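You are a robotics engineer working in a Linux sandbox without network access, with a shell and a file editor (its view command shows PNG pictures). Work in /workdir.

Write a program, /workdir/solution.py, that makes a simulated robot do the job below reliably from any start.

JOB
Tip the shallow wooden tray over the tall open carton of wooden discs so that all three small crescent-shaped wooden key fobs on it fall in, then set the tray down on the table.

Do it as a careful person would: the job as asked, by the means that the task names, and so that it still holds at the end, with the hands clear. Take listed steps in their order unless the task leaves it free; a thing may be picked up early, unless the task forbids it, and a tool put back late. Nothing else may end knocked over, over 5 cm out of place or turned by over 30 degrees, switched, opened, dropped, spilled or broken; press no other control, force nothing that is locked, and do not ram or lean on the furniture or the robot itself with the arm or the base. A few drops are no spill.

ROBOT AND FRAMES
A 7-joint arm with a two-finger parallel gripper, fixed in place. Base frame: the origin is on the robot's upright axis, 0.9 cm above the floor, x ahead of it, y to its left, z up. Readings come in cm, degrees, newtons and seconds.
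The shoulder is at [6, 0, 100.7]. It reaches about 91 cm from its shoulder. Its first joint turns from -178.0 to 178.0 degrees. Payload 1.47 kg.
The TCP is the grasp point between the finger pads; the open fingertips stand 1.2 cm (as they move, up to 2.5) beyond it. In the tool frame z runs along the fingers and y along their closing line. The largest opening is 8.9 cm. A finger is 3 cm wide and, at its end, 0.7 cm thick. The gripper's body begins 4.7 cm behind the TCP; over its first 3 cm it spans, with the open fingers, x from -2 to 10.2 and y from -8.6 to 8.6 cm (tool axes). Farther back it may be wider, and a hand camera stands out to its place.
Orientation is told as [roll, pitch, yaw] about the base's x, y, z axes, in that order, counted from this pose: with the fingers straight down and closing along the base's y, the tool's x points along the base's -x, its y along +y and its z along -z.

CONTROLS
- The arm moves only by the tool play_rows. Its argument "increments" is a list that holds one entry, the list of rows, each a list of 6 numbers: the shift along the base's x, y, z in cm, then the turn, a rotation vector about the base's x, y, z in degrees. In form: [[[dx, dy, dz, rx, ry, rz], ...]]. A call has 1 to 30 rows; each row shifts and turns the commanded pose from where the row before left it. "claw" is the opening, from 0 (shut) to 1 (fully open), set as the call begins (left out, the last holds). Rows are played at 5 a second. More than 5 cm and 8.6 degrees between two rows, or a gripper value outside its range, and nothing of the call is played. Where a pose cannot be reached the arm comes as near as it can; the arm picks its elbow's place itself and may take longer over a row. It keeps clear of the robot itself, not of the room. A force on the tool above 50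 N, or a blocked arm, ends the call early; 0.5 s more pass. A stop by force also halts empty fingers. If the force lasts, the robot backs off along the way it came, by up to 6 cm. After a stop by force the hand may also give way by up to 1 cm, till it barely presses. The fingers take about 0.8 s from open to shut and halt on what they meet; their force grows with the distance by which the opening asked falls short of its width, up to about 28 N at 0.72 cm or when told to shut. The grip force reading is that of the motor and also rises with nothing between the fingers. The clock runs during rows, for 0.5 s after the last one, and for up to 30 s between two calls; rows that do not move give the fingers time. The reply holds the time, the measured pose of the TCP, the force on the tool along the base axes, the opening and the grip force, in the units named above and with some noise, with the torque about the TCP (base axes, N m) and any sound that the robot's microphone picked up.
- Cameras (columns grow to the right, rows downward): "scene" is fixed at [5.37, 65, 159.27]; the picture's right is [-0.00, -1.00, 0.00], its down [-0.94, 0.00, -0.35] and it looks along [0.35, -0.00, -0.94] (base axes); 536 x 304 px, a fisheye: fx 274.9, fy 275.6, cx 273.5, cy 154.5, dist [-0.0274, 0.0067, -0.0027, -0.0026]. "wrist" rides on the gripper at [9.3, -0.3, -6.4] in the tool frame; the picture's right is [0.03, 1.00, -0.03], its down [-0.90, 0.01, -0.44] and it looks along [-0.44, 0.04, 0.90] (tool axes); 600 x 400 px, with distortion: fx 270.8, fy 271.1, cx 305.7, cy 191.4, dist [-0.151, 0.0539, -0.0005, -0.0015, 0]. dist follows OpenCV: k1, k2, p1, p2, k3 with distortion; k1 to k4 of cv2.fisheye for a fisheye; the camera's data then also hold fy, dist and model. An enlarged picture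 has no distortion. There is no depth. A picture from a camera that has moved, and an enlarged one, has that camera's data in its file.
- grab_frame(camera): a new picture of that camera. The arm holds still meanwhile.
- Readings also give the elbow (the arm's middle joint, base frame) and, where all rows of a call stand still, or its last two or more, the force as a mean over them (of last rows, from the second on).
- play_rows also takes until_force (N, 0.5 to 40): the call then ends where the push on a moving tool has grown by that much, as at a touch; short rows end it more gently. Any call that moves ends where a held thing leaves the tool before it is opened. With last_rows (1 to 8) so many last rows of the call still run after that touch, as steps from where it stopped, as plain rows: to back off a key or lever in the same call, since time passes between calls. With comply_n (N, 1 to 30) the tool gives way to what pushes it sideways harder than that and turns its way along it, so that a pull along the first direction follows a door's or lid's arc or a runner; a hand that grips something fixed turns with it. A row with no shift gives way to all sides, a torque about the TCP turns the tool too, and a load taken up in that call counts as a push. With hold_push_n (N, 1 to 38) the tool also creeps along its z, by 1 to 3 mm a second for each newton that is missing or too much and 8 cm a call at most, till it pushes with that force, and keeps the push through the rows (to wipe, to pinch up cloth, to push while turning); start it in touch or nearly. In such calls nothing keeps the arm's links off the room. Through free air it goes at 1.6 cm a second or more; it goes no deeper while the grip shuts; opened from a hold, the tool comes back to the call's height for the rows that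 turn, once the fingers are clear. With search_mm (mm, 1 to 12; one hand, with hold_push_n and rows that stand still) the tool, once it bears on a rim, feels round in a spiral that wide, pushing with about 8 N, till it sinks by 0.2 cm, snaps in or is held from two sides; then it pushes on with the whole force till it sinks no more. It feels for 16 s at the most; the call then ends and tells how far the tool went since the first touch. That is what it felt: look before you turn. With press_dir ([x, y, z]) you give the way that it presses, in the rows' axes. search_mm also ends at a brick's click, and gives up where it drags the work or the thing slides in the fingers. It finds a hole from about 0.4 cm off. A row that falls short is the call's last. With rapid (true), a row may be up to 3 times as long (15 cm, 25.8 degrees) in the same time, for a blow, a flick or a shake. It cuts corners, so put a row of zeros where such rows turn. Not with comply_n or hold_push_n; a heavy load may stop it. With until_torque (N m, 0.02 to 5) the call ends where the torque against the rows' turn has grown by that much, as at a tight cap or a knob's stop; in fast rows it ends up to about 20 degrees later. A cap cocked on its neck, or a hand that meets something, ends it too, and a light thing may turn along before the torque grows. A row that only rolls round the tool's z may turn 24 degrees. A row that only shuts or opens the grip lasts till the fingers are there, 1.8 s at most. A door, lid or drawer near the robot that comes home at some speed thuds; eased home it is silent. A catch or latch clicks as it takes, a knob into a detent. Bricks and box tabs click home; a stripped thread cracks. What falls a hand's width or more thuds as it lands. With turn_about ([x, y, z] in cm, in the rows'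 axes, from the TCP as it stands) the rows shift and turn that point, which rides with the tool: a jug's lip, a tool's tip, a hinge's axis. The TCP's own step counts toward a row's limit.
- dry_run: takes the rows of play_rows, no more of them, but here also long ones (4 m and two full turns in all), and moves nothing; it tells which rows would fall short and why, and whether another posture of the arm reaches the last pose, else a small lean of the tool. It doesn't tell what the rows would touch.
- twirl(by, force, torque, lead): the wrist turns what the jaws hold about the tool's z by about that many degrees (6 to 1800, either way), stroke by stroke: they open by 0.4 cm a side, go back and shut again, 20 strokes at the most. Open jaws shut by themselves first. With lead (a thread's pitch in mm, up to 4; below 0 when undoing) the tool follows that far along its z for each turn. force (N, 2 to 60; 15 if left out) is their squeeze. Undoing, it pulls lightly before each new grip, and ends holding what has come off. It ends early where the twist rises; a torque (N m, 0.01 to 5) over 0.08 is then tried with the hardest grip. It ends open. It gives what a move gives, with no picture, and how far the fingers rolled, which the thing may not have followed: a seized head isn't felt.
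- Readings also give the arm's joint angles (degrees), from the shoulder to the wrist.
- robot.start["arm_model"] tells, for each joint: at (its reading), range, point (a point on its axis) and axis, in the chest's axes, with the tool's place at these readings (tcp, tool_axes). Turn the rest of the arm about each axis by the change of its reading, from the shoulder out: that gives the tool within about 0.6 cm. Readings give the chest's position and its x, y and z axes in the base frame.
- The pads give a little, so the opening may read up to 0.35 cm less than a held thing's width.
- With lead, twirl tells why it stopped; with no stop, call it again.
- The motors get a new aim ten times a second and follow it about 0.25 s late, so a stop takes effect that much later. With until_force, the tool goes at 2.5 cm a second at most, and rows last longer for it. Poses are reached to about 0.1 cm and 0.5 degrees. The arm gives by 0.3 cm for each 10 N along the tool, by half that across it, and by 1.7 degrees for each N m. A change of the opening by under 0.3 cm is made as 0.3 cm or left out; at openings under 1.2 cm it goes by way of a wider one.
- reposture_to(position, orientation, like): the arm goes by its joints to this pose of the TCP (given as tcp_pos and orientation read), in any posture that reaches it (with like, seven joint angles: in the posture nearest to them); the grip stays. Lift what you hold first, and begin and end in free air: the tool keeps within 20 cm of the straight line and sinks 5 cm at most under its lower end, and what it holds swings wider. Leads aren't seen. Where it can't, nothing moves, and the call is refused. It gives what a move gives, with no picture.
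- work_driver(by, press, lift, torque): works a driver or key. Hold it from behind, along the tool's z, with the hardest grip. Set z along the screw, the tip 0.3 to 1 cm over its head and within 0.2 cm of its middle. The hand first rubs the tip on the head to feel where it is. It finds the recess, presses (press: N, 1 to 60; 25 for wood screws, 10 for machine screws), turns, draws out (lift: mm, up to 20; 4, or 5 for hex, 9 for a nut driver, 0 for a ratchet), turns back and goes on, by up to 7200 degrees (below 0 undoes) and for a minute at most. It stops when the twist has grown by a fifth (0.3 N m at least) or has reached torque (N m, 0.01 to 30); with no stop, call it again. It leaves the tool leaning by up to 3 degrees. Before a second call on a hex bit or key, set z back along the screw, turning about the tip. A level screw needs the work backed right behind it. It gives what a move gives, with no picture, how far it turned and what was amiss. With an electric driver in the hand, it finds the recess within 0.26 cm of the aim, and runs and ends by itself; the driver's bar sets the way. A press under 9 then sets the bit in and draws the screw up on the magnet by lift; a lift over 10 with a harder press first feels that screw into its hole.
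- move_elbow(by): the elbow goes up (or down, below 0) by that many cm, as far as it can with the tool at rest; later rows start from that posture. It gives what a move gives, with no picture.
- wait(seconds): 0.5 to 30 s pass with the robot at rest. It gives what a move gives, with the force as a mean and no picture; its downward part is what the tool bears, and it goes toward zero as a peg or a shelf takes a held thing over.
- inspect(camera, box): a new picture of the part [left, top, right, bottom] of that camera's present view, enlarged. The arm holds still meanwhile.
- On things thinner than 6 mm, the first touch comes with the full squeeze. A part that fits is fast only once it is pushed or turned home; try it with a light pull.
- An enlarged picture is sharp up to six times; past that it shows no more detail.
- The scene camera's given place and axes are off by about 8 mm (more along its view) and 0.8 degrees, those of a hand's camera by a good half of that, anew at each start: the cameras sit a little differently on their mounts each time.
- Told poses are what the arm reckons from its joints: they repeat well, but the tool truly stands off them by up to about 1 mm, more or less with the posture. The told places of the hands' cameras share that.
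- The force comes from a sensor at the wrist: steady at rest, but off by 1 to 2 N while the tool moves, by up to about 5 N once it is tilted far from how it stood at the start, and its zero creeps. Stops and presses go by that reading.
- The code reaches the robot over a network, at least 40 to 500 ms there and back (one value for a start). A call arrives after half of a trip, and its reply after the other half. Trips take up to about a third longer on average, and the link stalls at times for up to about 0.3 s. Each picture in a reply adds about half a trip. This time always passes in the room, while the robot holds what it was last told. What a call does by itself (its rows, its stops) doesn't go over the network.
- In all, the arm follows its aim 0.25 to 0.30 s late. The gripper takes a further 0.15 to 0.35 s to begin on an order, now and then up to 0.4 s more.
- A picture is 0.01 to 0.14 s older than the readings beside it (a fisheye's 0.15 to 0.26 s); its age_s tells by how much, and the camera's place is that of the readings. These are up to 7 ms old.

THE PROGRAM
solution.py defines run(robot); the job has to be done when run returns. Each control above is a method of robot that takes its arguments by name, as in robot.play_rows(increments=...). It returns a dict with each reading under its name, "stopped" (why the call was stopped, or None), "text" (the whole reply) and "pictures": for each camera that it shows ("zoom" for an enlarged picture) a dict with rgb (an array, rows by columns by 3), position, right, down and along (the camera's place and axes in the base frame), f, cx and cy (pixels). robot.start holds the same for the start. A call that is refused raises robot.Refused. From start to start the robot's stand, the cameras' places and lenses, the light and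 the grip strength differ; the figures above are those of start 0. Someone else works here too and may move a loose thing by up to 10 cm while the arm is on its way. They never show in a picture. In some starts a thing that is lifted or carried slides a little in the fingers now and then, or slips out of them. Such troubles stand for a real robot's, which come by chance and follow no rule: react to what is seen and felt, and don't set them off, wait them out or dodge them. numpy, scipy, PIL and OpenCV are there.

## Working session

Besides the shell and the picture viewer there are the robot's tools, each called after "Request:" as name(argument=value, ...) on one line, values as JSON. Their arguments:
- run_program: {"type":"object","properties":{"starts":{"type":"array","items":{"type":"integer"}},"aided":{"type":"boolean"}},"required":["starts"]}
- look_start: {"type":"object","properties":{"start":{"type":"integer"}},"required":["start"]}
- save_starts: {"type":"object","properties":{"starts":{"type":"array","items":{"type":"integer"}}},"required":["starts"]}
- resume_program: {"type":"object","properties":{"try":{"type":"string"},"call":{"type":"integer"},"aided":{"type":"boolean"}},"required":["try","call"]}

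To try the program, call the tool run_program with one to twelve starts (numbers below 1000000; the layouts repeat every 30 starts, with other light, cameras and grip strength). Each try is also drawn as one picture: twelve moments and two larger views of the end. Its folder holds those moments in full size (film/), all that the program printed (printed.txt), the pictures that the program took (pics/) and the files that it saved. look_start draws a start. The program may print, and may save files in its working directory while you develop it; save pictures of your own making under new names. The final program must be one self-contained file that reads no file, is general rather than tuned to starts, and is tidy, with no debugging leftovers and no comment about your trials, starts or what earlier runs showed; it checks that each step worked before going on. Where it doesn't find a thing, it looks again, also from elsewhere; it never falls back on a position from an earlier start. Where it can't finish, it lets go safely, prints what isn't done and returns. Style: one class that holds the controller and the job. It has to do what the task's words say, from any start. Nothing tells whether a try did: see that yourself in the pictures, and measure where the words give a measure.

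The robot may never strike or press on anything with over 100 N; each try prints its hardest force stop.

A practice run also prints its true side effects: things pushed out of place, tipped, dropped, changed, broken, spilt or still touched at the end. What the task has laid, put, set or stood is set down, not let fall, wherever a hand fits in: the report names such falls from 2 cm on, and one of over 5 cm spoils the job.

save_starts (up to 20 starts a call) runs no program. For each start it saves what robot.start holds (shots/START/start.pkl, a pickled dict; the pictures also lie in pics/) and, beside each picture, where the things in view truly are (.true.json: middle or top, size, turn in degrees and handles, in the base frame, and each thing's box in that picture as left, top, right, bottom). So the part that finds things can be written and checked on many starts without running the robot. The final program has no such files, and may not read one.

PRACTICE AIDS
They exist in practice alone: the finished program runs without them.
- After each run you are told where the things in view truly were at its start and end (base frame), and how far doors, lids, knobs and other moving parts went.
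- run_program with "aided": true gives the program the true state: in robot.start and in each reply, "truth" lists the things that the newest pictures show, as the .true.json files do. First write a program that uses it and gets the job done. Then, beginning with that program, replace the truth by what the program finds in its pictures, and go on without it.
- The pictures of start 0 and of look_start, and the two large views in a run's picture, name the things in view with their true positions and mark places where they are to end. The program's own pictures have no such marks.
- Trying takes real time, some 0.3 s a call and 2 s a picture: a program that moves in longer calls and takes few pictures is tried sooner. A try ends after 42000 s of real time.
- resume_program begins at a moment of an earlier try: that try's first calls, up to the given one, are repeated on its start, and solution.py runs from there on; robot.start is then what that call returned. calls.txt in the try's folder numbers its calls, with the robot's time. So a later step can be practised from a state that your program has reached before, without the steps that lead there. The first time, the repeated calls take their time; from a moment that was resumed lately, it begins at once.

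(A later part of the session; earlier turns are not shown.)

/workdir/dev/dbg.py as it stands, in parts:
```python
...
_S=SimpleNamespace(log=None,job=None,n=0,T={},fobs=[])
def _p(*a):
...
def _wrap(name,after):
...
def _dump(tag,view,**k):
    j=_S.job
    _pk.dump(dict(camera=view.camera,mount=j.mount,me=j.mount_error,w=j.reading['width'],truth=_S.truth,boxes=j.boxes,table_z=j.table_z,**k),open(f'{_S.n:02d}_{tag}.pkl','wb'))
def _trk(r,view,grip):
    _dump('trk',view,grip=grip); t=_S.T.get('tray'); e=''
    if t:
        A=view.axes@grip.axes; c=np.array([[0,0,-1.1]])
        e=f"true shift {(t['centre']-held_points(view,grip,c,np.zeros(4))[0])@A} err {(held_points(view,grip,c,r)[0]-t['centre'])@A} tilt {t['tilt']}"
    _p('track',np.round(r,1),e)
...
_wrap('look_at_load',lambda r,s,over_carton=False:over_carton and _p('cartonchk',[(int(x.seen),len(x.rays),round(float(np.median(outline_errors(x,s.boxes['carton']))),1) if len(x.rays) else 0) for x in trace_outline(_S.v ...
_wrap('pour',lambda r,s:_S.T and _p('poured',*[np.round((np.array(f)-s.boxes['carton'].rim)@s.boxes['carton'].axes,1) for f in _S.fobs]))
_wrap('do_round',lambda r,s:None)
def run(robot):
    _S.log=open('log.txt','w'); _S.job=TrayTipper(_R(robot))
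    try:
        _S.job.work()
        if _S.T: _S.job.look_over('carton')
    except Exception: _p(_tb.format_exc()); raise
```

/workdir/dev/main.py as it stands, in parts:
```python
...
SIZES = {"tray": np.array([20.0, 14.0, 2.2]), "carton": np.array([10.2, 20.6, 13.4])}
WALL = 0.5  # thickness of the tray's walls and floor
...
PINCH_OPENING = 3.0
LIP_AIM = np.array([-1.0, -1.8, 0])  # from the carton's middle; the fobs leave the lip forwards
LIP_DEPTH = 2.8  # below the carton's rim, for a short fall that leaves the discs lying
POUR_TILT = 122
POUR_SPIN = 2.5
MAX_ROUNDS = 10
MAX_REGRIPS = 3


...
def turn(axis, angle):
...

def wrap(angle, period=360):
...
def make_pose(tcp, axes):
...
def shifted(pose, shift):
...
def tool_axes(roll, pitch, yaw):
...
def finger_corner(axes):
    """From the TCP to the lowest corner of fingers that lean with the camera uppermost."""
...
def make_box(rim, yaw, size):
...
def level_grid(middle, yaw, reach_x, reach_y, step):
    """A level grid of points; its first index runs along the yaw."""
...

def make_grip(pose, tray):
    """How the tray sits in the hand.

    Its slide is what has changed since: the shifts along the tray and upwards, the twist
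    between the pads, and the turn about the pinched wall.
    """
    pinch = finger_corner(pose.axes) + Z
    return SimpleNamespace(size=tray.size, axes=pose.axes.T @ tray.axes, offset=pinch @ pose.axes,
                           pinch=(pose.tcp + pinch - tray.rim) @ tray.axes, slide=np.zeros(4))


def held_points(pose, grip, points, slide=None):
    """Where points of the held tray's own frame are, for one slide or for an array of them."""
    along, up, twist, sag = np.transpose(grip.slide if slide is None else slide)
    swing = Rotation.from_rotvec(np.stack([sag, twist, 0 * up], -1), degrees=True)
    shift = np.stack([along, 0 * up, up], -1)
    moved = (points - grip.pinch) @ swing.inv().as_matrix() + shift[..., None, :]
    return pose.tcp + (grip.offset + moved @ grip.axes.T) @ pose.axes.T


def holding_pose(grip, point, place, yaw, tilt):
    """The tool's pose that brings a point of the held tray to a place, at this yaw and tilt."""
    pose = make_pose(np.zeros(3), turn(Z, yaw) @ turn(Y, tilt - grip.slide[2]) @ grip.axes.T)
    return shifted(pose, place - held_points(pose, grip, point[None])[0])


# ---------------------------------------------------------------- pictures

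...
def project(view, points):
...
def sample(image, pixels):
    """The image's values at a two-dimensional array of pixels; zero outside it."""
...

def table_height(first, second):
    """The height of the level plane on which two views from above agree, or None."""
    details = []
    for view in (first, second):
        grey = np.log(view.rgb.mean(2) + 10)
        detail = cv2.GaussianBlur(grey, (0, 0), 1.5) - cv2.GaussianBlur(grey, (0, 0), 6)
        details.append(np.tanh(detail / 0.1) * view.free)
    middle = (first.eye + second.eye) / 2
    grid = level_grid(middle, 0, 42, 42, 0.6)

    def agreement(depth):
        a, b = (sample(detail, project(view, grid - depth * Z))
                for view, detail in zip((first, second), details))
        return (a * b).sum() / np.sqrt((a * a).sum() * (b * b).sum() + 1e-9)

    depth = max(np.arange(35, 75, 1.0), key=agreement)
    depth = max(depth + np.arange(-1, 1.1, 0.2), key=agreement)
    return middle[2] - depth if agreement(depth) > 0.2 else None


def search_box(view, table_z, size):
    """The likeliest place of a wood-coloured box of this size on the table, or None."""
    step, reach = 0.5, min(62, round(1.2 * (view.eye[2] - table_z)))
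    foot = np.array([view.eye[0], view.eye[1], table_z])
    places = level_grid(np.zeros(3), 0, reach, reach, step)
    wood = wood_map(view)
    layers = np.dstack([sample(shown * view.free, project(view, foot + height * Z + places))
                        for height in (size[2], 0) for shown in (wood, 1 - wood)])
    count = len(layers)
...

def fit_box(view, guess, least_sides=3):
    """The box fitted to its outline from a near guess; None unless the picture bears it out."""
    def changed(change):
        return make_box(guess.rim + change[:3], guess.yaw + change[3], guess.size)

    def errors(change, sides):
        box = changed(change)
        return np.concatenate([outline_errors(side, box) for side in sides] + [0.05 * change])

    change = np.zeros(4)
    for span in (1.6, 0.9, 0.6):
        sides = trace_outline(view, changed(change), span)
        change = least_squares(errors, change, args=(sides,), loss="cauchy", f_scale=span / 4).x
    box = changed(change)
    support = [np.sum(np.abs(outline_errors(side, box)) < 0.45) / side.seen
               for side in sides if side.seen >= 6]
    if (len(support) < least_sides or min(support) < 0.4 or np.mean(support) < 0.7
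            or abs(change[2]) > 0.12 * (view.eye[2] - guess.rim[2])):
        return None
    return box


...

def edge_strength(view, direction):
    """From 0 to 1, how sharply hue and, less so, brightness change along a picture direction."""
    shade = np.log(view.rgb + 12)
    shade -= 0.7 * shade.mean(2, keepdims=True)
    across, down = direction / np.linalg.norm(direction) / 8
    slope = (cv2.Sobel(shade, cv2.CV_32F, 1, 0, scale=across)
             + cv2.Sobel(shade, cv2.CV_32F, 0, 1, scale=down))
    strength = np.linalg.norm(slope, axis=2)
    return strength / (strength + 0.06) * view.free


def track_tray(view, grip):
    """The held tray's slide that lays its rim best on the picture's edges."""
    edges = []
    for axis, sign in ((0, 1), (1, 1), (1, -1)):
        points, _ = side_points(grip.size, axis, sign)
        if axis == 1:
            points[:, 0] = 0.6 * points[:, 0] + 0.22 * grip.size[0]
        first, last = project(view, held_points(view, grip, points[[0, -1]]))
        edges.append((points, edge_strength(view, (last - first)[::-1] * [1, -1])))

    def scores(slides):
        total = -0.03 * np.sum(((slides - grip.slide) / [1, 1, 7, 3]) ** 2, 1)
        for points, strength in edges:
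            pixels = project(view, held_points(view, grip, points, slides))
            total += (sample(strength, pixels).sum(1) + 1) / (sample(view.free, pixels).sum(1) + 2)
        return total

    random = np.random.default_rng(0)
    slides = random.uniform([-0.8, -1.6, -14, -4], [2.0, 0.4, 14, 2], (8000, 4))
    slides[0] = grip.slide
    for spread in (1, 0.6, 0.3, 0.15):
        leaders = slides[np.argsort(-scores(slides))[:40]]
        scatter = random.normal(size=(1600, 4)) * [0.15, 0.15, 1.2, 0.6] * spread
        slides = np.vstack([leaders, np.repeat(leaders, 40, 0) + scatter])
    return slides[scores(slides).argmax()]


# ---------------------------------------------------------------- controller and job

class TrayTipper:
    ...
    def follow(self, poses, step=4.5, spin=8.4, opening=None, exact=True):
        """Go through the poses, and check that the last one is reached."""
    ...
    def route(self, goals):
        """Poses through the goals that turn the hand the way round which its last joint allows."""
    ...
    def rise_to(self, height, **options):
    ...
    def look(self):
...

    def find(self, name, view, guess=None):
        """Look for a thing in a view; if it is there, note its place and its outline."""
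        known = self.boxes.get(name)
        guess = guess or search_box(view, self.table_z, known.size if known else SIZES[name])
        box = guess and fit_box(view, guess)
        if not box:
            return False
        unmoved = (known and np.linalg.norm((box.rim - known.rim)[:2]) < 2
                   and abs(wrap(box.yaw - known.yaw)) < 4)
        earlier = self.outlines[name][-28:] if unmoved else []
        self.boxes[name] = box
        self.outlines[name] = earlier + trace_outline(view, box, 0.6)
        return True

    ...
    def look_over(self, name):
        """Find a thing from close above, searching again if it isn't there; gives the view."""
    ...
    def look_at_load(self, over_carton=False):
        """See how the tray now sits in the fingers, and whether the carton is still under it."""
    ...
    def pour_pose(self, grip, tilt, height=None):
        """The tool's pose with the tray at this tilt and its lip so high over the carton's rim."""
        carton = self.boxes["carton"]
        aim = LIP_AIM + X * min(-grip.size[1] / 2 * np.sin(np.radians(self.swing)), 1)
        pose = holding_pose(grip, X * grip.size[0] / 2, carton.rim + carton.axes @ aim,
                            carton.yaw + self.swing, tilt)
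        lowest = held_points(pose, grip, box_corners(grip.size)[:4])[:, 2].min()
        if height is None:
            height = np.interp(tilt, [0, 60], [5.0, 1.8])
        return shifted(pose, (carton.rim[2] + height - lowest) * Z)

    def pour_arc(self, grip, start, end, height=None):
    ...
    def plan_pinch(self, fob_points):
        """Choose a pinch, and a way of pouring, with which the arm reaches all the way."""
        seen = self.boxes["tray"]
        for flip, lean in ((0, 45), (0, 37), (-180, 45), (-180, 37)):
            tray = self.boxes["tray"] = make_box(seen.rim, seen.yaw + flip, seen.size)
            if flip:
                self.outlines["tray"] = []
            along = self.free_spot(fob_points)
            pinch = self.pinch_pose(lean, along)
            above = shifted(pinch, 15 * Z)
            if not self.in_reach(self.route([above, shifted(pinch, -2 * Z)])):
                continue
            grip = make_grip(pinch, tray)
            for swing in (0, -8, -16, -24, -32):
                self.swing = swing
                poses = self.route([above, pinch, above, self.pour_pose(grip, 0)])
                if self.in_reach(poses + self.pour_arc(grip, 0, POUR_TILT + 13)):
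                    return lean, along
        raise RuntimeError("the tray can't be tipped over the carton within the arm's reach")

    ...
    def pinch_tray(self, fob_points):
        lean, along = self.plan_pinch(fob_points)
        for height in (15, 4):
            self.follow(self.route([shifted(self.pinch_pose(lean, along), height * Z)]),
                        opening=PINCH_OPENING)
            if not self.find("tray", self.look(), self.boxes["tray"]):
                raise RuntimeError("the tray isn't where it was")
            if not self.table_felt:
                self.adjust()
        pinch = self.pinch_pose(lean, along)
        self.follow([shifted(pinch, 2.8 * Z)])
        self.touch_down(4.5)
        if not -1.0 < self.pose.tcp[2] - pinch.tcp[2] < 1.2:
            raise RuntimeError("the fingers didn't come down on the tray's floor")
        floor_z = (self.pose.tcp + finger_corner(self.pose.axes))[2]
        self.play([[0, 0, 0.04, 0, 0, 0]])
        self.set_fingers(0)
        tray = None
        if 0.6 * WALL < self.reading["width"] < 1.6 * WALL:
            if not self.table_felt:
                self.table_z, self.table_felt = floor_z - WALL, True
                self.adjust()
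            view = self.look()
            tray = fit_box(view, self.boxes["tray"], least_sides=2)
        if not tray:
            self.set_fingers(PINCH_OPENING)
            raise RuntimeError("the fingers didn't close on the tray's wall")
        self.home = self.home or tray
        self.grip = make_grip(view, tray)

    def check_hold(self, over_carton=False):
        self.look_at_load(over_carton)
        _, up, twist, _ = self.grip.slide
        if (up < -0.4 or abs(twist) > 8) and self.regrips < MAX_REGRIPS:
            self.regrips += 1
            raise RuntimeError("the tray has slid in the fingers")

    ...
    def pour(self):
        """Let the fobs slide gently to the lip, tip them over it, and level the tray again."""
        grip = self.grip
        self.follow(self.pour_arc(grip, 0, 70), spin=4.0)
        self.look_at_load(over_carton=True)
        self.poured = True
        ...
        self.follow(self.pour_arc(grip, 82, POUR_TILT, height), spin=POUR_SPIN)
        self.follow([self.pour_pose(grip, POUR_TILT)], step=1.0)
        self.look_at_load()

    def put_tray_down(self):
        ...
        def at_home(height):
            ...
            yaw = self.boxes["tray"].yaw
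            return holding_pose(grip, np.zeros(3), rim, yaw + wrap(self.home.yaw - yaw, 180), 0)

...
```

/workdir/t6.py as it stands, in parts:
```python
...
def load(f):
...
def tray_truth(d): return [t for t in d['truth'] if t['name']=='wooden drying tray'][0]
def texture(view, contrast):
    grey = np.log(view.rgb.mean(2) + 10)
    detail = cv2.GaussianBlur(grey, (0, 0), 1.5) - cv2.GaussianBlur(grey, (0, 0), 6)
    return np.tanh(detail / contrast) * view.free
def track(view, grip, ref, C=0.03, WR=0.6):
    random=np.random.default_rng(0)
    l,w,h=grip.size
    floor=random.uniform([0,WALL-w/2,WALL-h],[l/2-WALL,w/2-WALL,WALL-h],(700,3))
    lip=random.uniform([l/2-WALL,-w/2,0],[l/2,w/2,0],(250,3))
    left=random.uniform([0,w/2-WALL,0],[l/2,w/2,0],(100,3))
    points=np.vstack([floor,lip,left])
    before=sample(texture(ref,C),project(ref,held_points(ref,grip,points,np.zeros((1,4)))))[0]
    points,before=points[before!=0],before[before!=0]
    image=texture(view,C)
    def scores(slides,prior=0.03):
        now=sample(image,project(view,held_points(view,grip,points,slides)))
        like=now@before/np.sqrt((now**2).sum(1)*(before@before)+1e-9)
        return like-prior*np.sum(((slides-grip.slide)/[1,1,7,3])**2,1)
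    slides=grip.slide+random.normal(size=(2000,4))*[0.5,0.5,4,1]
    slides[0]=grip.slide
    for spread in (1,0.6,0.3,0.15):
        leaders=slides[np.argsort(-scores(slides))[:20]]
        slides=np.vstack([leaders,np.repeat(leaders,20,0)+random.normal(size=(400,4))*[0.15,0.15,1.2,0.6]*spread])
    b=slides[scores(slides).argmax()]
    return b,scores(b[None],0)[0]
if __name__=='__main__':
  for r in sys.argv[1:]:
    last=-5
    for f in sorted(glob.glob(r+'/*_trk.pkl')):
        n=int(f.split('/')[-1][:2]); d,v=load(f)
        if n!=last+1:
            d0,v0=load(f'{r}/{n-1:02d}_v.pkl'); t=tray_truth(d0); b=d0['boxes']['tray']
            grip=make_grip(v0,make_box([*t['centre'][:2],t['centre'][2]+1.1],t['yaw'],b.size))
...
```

View /tmp/m.png

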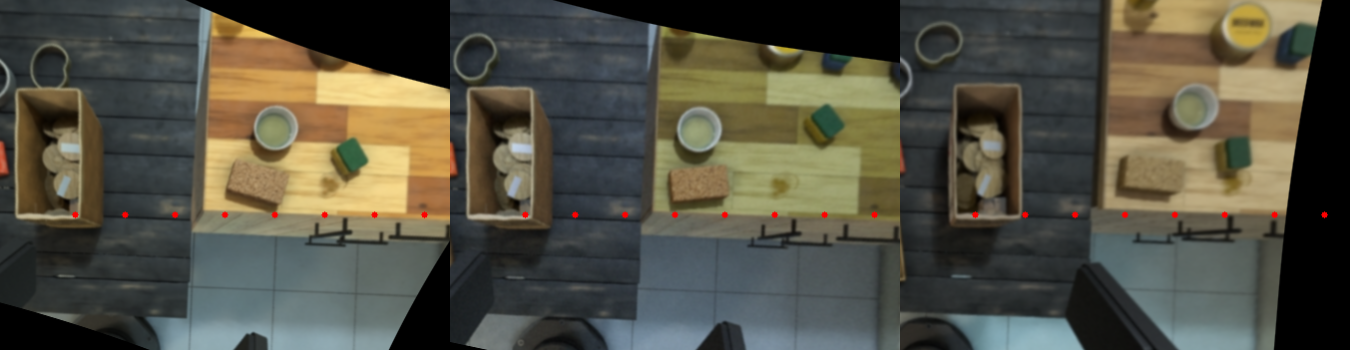

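```bash
cd /workdir && cat > t7.py <<'EOF'
from t6 import *
import itertools
def track2(view, grip, ref, C, NF, PR, SC):
    random=np.random.default_rng(0)
    l,w,h=grip.size
    floor=random.uniform([0,WALL-w/2,WALL-h],[l/2-WALL-SC,w/2-WALL-SC,WALL-h],(NF,3))
    lip=random.uniform([l/2-WALL,-w/2,0],[l/2+0.1,w/2,0],(300,3))
    left=random.uniform([0,w/2-WALL,0],[l/2,w/2+0.1,0],(200,3))
    points=np.vstack([floor,lip,left])
    before=sample(texture(ref,C),project(ref,held_points(ref,grip,points,np.zeros((1,4)))))[0]
    points,before=points[before!=0],before[before!=0]
    image=texture(view,C)
    def scores(slides,prior=PR):
        now=sample(image,project(view,held_points(view,grip,points,slides)))
        like=now@before/np.sqrt((now**2).sum(1)*(before@before)+1e-9)
        return like-prior*np.sum(((slides-grip.slide)/[1,1,7,3])**2,1)
    slides=grip.slide+random.normal(size=(2000,4))*[0.5,0.5,4,1]
    slides[0]=grip.slide
    for spread in (1,0.6,0.3,0.15):
        leaders=slides[np.argsort(-scores(slides))[:20]]
        slides=np.vstack([leaders,np.repeat(leaders,20,0)+random.normal(size=(400,4))*[0.15,0.15,1.2,0.6]*spread])
    return slides[scores(slides).argmax()]
data=[]
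for r in glob.glob('runs/00[89]_*'):
    last=-5
    for f in sorted(glob.glob(r+'/*_trk.pkl')):
        n=int(f.split('/')[-1][:2]); d,v=load(f)
        if n!=last+1: d0,v0=load(f'{r}/{n-1:02d}_v.pkl'); data.append((d0,v0,[]))
        last=n; data[-1][2].append((d,v))
for P in [(0.03,700,0.03,0),(0.03,700,0.08,0),(0.015,700,0.05,0),(0.015,700,0.05,1.5),(0.03,700,0.05,1.5),(0.008,700,0.05,1.5),(0.03,300,0.05,1.5)]:
    E={0:[],1:[],2:[]}
    for d0,v0,L in data:
        t=tray_truth(d0); grip=make_grip(v0,make_box([*t['centre'][:2],t['centre'][2]+1.1],t['yaw'],d0['boxes']['tray'].size))
        for d,v in L:
            grip.slide=track2(v,grip,v0,*P); t=tray_truth(d)
            E[0 if t['tilt']<30 else 1 if t['tilt']<100 else 2].append(np.linalg.norm(held_points(v,grip,np.array([[0,0,-1.1]]))[0]-t['centre']))
    print(P,[(round(np.mean(e),2).item(),round(np.max(e),2).item()) for e in E.values()])
EOF
python3 t7.py
```

```text
(0.03, 700, 0.03, 0) [(0.1, 0.25), (0.32, 0.62), (0.44, 0.6)]
(0.03, 700, 0.08, 0) [(0.1, 0.21), (0.25, 0.53), (0.45, 0.7)]
(0.015, 700, 0.05, 0) [(0.09, 0.18), (0.25, 0.55), (0.41, 0.58)]
(0.015, 700, 0.05, 1.5) [(0.1, 0.23), (0.13, 0.27), (0.46, 0.59)]
(0.03, 700, 0.05, 1.5) [(0.13, 0.66), (0.15, 0.29), (0.45, 0.57)]
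(0.008, 700, 0.05, 1.5) [(0.1, 0.23), (0.13, 0.25), (0.45, 0.6)]
(0.03, 300, 0.05, 1.5) [(0.13, 0.62), (0.16, 0.26), (0.44, 0.61)]
```

```bash
cd /workdir && python3 - <<'EOF'
s=open('dev/main.py').read()
def cut(a,b,new):
    global s
    i=s.index(a); j=s.index(b,i); s=s[:i]+new+s[j:]
def rep(a,b):
    global s
    assert s.count(a)==1,(a,s.count(a)); s=s.replace(a,b)
cut('def edge_strength(','# ---------------------------------------------------------------- controller','''def track_tray(view, grip):
    """The held tray's slide with which its floor and rim look as they did when it was pinched."""
    random = np.random.default_rng(0)
    ahead, aside = grip.size[:2] / 2
    floor = WALL - grip.size[2]
    points = np.vstack([
        random.uniform([0, WALL - aside, floor], [ahead - 2, aside - 2, floor], (700, 3)),
        random.uniform([ahead - WALL, -aside, 0], [ahead + 0.1, aside, 0], (300, 3)),
        random.uniform([0, aside - WALL, 0], [ahead, aside + 0.1, 0], (200, 3))])
    pixels = project(grip.view, held_points(grip.view, grip, points, np.zeros((1, 4))))
    before = sample(texture(grip.view, 0.015), pixels)[0]
    points, before = points[before != 0], before[before != 0]
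    detail = texture(view, 0.015)

    def ranked(slides):
        now = sample(detail, project(view, held_points(view, grip, points, slides)))
        change = np.sum(((slides - grip.slide) / [1, 1, 7, 3]) ** 2, 1)
        return slides[np.argsort(0.04 * change - likeness(now, before))]

    slides = grip.slide + random.normal(size=(3000, 4)) * [0.5, 0.6, 4, 1]
    for spread in (1, 0.7, 0.4, 0.2, 0.1):
        leaders = ranked(np.vstack([slides, grip.slide]))[:20]
        scatter = random.normal(size=(400, 4)) * [0.15, 0.15, 1.2, 0.6] * spread
        slides = np.vstack([leaders, np.repeat(leaders, 20, 0) + scatter])
    return ranked(slides)[0]


''')
cut('def table_height(','def search_box(','''def texture(view, contrast):
    """From -1 to 1, the picture's fine detail, which saturates at about this contrast."""
    grey = np.log(view.rgb.mean(2) + 10)
    detail = cv2.GaussianBlur(grey, (0, 0), 1.5) - cv2.GaussianBlur(grey, (0, 0), 6)
    return np.tanh(detail / contrast) * view.free


def likeness(a, b):
    return (a * b).sum(-1) / np.sqrt((a * a).sum(-1) * (b * b).sum(-1) + 1e-9)


def table_height(first, second):
    """The height of the level plane on which two views from above agree, or None."""
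    details = [(view, texture(view, 0.1)) for view in (first, second)]
    middle = (first.eye + second.eye) / 2
    grid = level_grid(middle, 0, 42, 42, 0.6)

    def agreement(depth):
        return likeness(*(sample(detail, project(view, grid - depth * Z)).ravel()
                          for view, detail in details))

    depth = max(np.arange(35, 75, 1.0), key=agreement)
    depth = max(depth + np.arange(-1, 1.1, 0.2), key=agreement)
    return middle[2] - depth if agreement(depth) > 0.2 else None


''')
cut('def make_grip(','def held_points(','''def make_grip(view, tray):
    """How the tray sits in the hand, from the view (or just the pose) at which it is pinched.

    Its slide is what has changed since: the shifts along the tray and upwards, the twist
    between the pads, and the turn about the pinched wall.
    """
    pinch = finger_corner(view.axes) + Z
    return SimpleNamespace(view=view, size=tray.size, axes=view.axes.T @ tray.axes,
                           offset=pinch @ view.axes, pinch=(view.tcp + pinch - tray.rim) @ tray.axes,
                           slide=np.zeros(4))


''')
cut('def holding_pose(','# ---------------------------------------------------------------- pictures','''def holding_pose(grip, point, place, axes):
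    """The tool's pose that gives the held tray these axes, with a point of it at a place."""
    pose = make_pose(np.zeros(3), axes @ turn(Y, -grip.slide[2]) @ grip.axes.T)
    return shifted(pose, place - held_points(pose, grip, point[None])[0])


''')
rep('''def fit_box(view, guess, least_sides=3):
    """The box fitted to its outline from a near guess; None unless the picture bears it out."""
''','''def fit_box(view, guess, close=False):
    """The box fitted to its outline from a near guess; None unless the picture bears it out.

    A close view need only show two sides, and leaves the box's height as it is.
    """
    stiffness = np.array([0.05, 0.05, 50 if close else 0.05, 0.05])

''')
rep('[0.05 * change])','[stiffness * change])')
rep('len(support) < least_sides or','len(support) < (2 if close else 3) or')
rep('fit_box(view, self.boxes["tray"], least_sides=2)','fit_box(view, self.boxes["tray"], close=True)')
cut('    def find(self, name','        if not box:','''    def find(self, name, view, close=False):
        """Look for a thing in a view; if it is there, note its place and its outline."""
        known = self.boxes.get(name)
        guess = known if close else search_box(view, self.table_z, known.size if known else SIZES[name])
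        box = guess and fit_box(view, guess, close)
''')
rep('''        for height in (15, 4):
''','''        for height in (15, 4):
''')
rep('self.find("tray", self.look(), self.boxes["tray"])','self.find("tray", self.look(), self.boxes["tray"], close=height < 10)')
rep('''    def find(self, name, view, close=False):''','''    def find(self, name, view, guess=None, close=False):''')
rep('guess = known if close else search_box','guess = guess or search_box')
rep('''        pose = holding_pose(grip, X * grip.size[0] / 2, carton.rim + carton.axes @ aim,
                            carton.yaw + self.swing, tilt)
''','''        roll = POUR_ROLL * min(tilt / ROLL_BY, 1)
        axes = turn(Z, carton.yaw + self.swing) @ turn(X, roll) @ turn(Y, tilt)
        pose = holding_pose(grip, X * grip.size[0] / 2, carton.rim + carton.axes @ aim, axes)
''')
rep('rim, yaw + wrap(self.home.yaw - yaw, 180), 0)','rim, turn(Z, yaw + wrap(self.home.yaw - yaw, 180)))')
rep('POUR_SPIN = 2.5\n','POUR_SPIN = 2.5\nPOUR_ROLL = 6\nROLL_BY = 16\n')
rep('[-1.0, -1.8, 0]','[-1.0, -0.7, 0]')
rep('POUR_TILT = 122','POUR_TILT = 128')
rep('POUR_TILT + 13','POUR_TILT + 4')
rep('''        self.follow([self.pour_pose(grip, POUR_TILT)], step=1.0)
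        self.look_at_load()
''','''        self.follow([self.pour_pose(grip, POUR_TILT, 3.5)], step=1.0)
        self.follow(self.pour_arc(grip, POUR_TILT, 0, 4))
        self.look_at_load()
''')
rep('up < -0.4 or','up < -0.6 or')
open('dev/main.py','w').write(s)
d=open('dev/dbg.py').read()
d=d.replace('''        if _S.T: _S.job.look_over('carton')
''','''        j=_S.job
        if _S.T: j.look_over('carton'); j.rise_to(118); j.follow(j.route([make_pose([35,-25,120],tool_axes(0,0,140))]),exact=False)
''')
d=d.replace("_dump('trk',view,grip=grip)","_dump('trk',view)")
d=d.replace("_wrap('pour',lambda r,s:_S.T and _p('poured',*[np.round((np.array(f)-s.boxes['carton'].rim)@s.boxes['carton'].axes,1) for f in _S.fobs]))\n","")
open('dev/dbg.py','w').write(d)
EOF
cat > sumr.sh <<'EOF'
for r in $(ls -dv runs/$1_*); do echo "== $r $(grep -c track $r/log.txt) $(grep -h plan $r/log.txt | cut -c12-| tr '\n' ' ' | sed 's/np.float64//g') fobs $(grep -h ' fobs' $r/log.txt | awk '{print $3}' | tr '\n' ' ')"; grep -hE "TROUBLE|Traceback" $r/log.txt | cut -c1-130; python3 - $r <<'PY'
import sys,re,numpy as np
for l in open(sys.argv[1]+'/log.txt'):
    m=re.search(r'true shift \[(.*?)\] err \[(.*?)\]',l)
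    if m and np.abs(np.array(m[2].split(),float)).max()>0.4: print(l.rstrip()[:130])
PY
done
EOF
cat dev/main.py dev/dbg.py > solution.py
```

```text
(no output)
```

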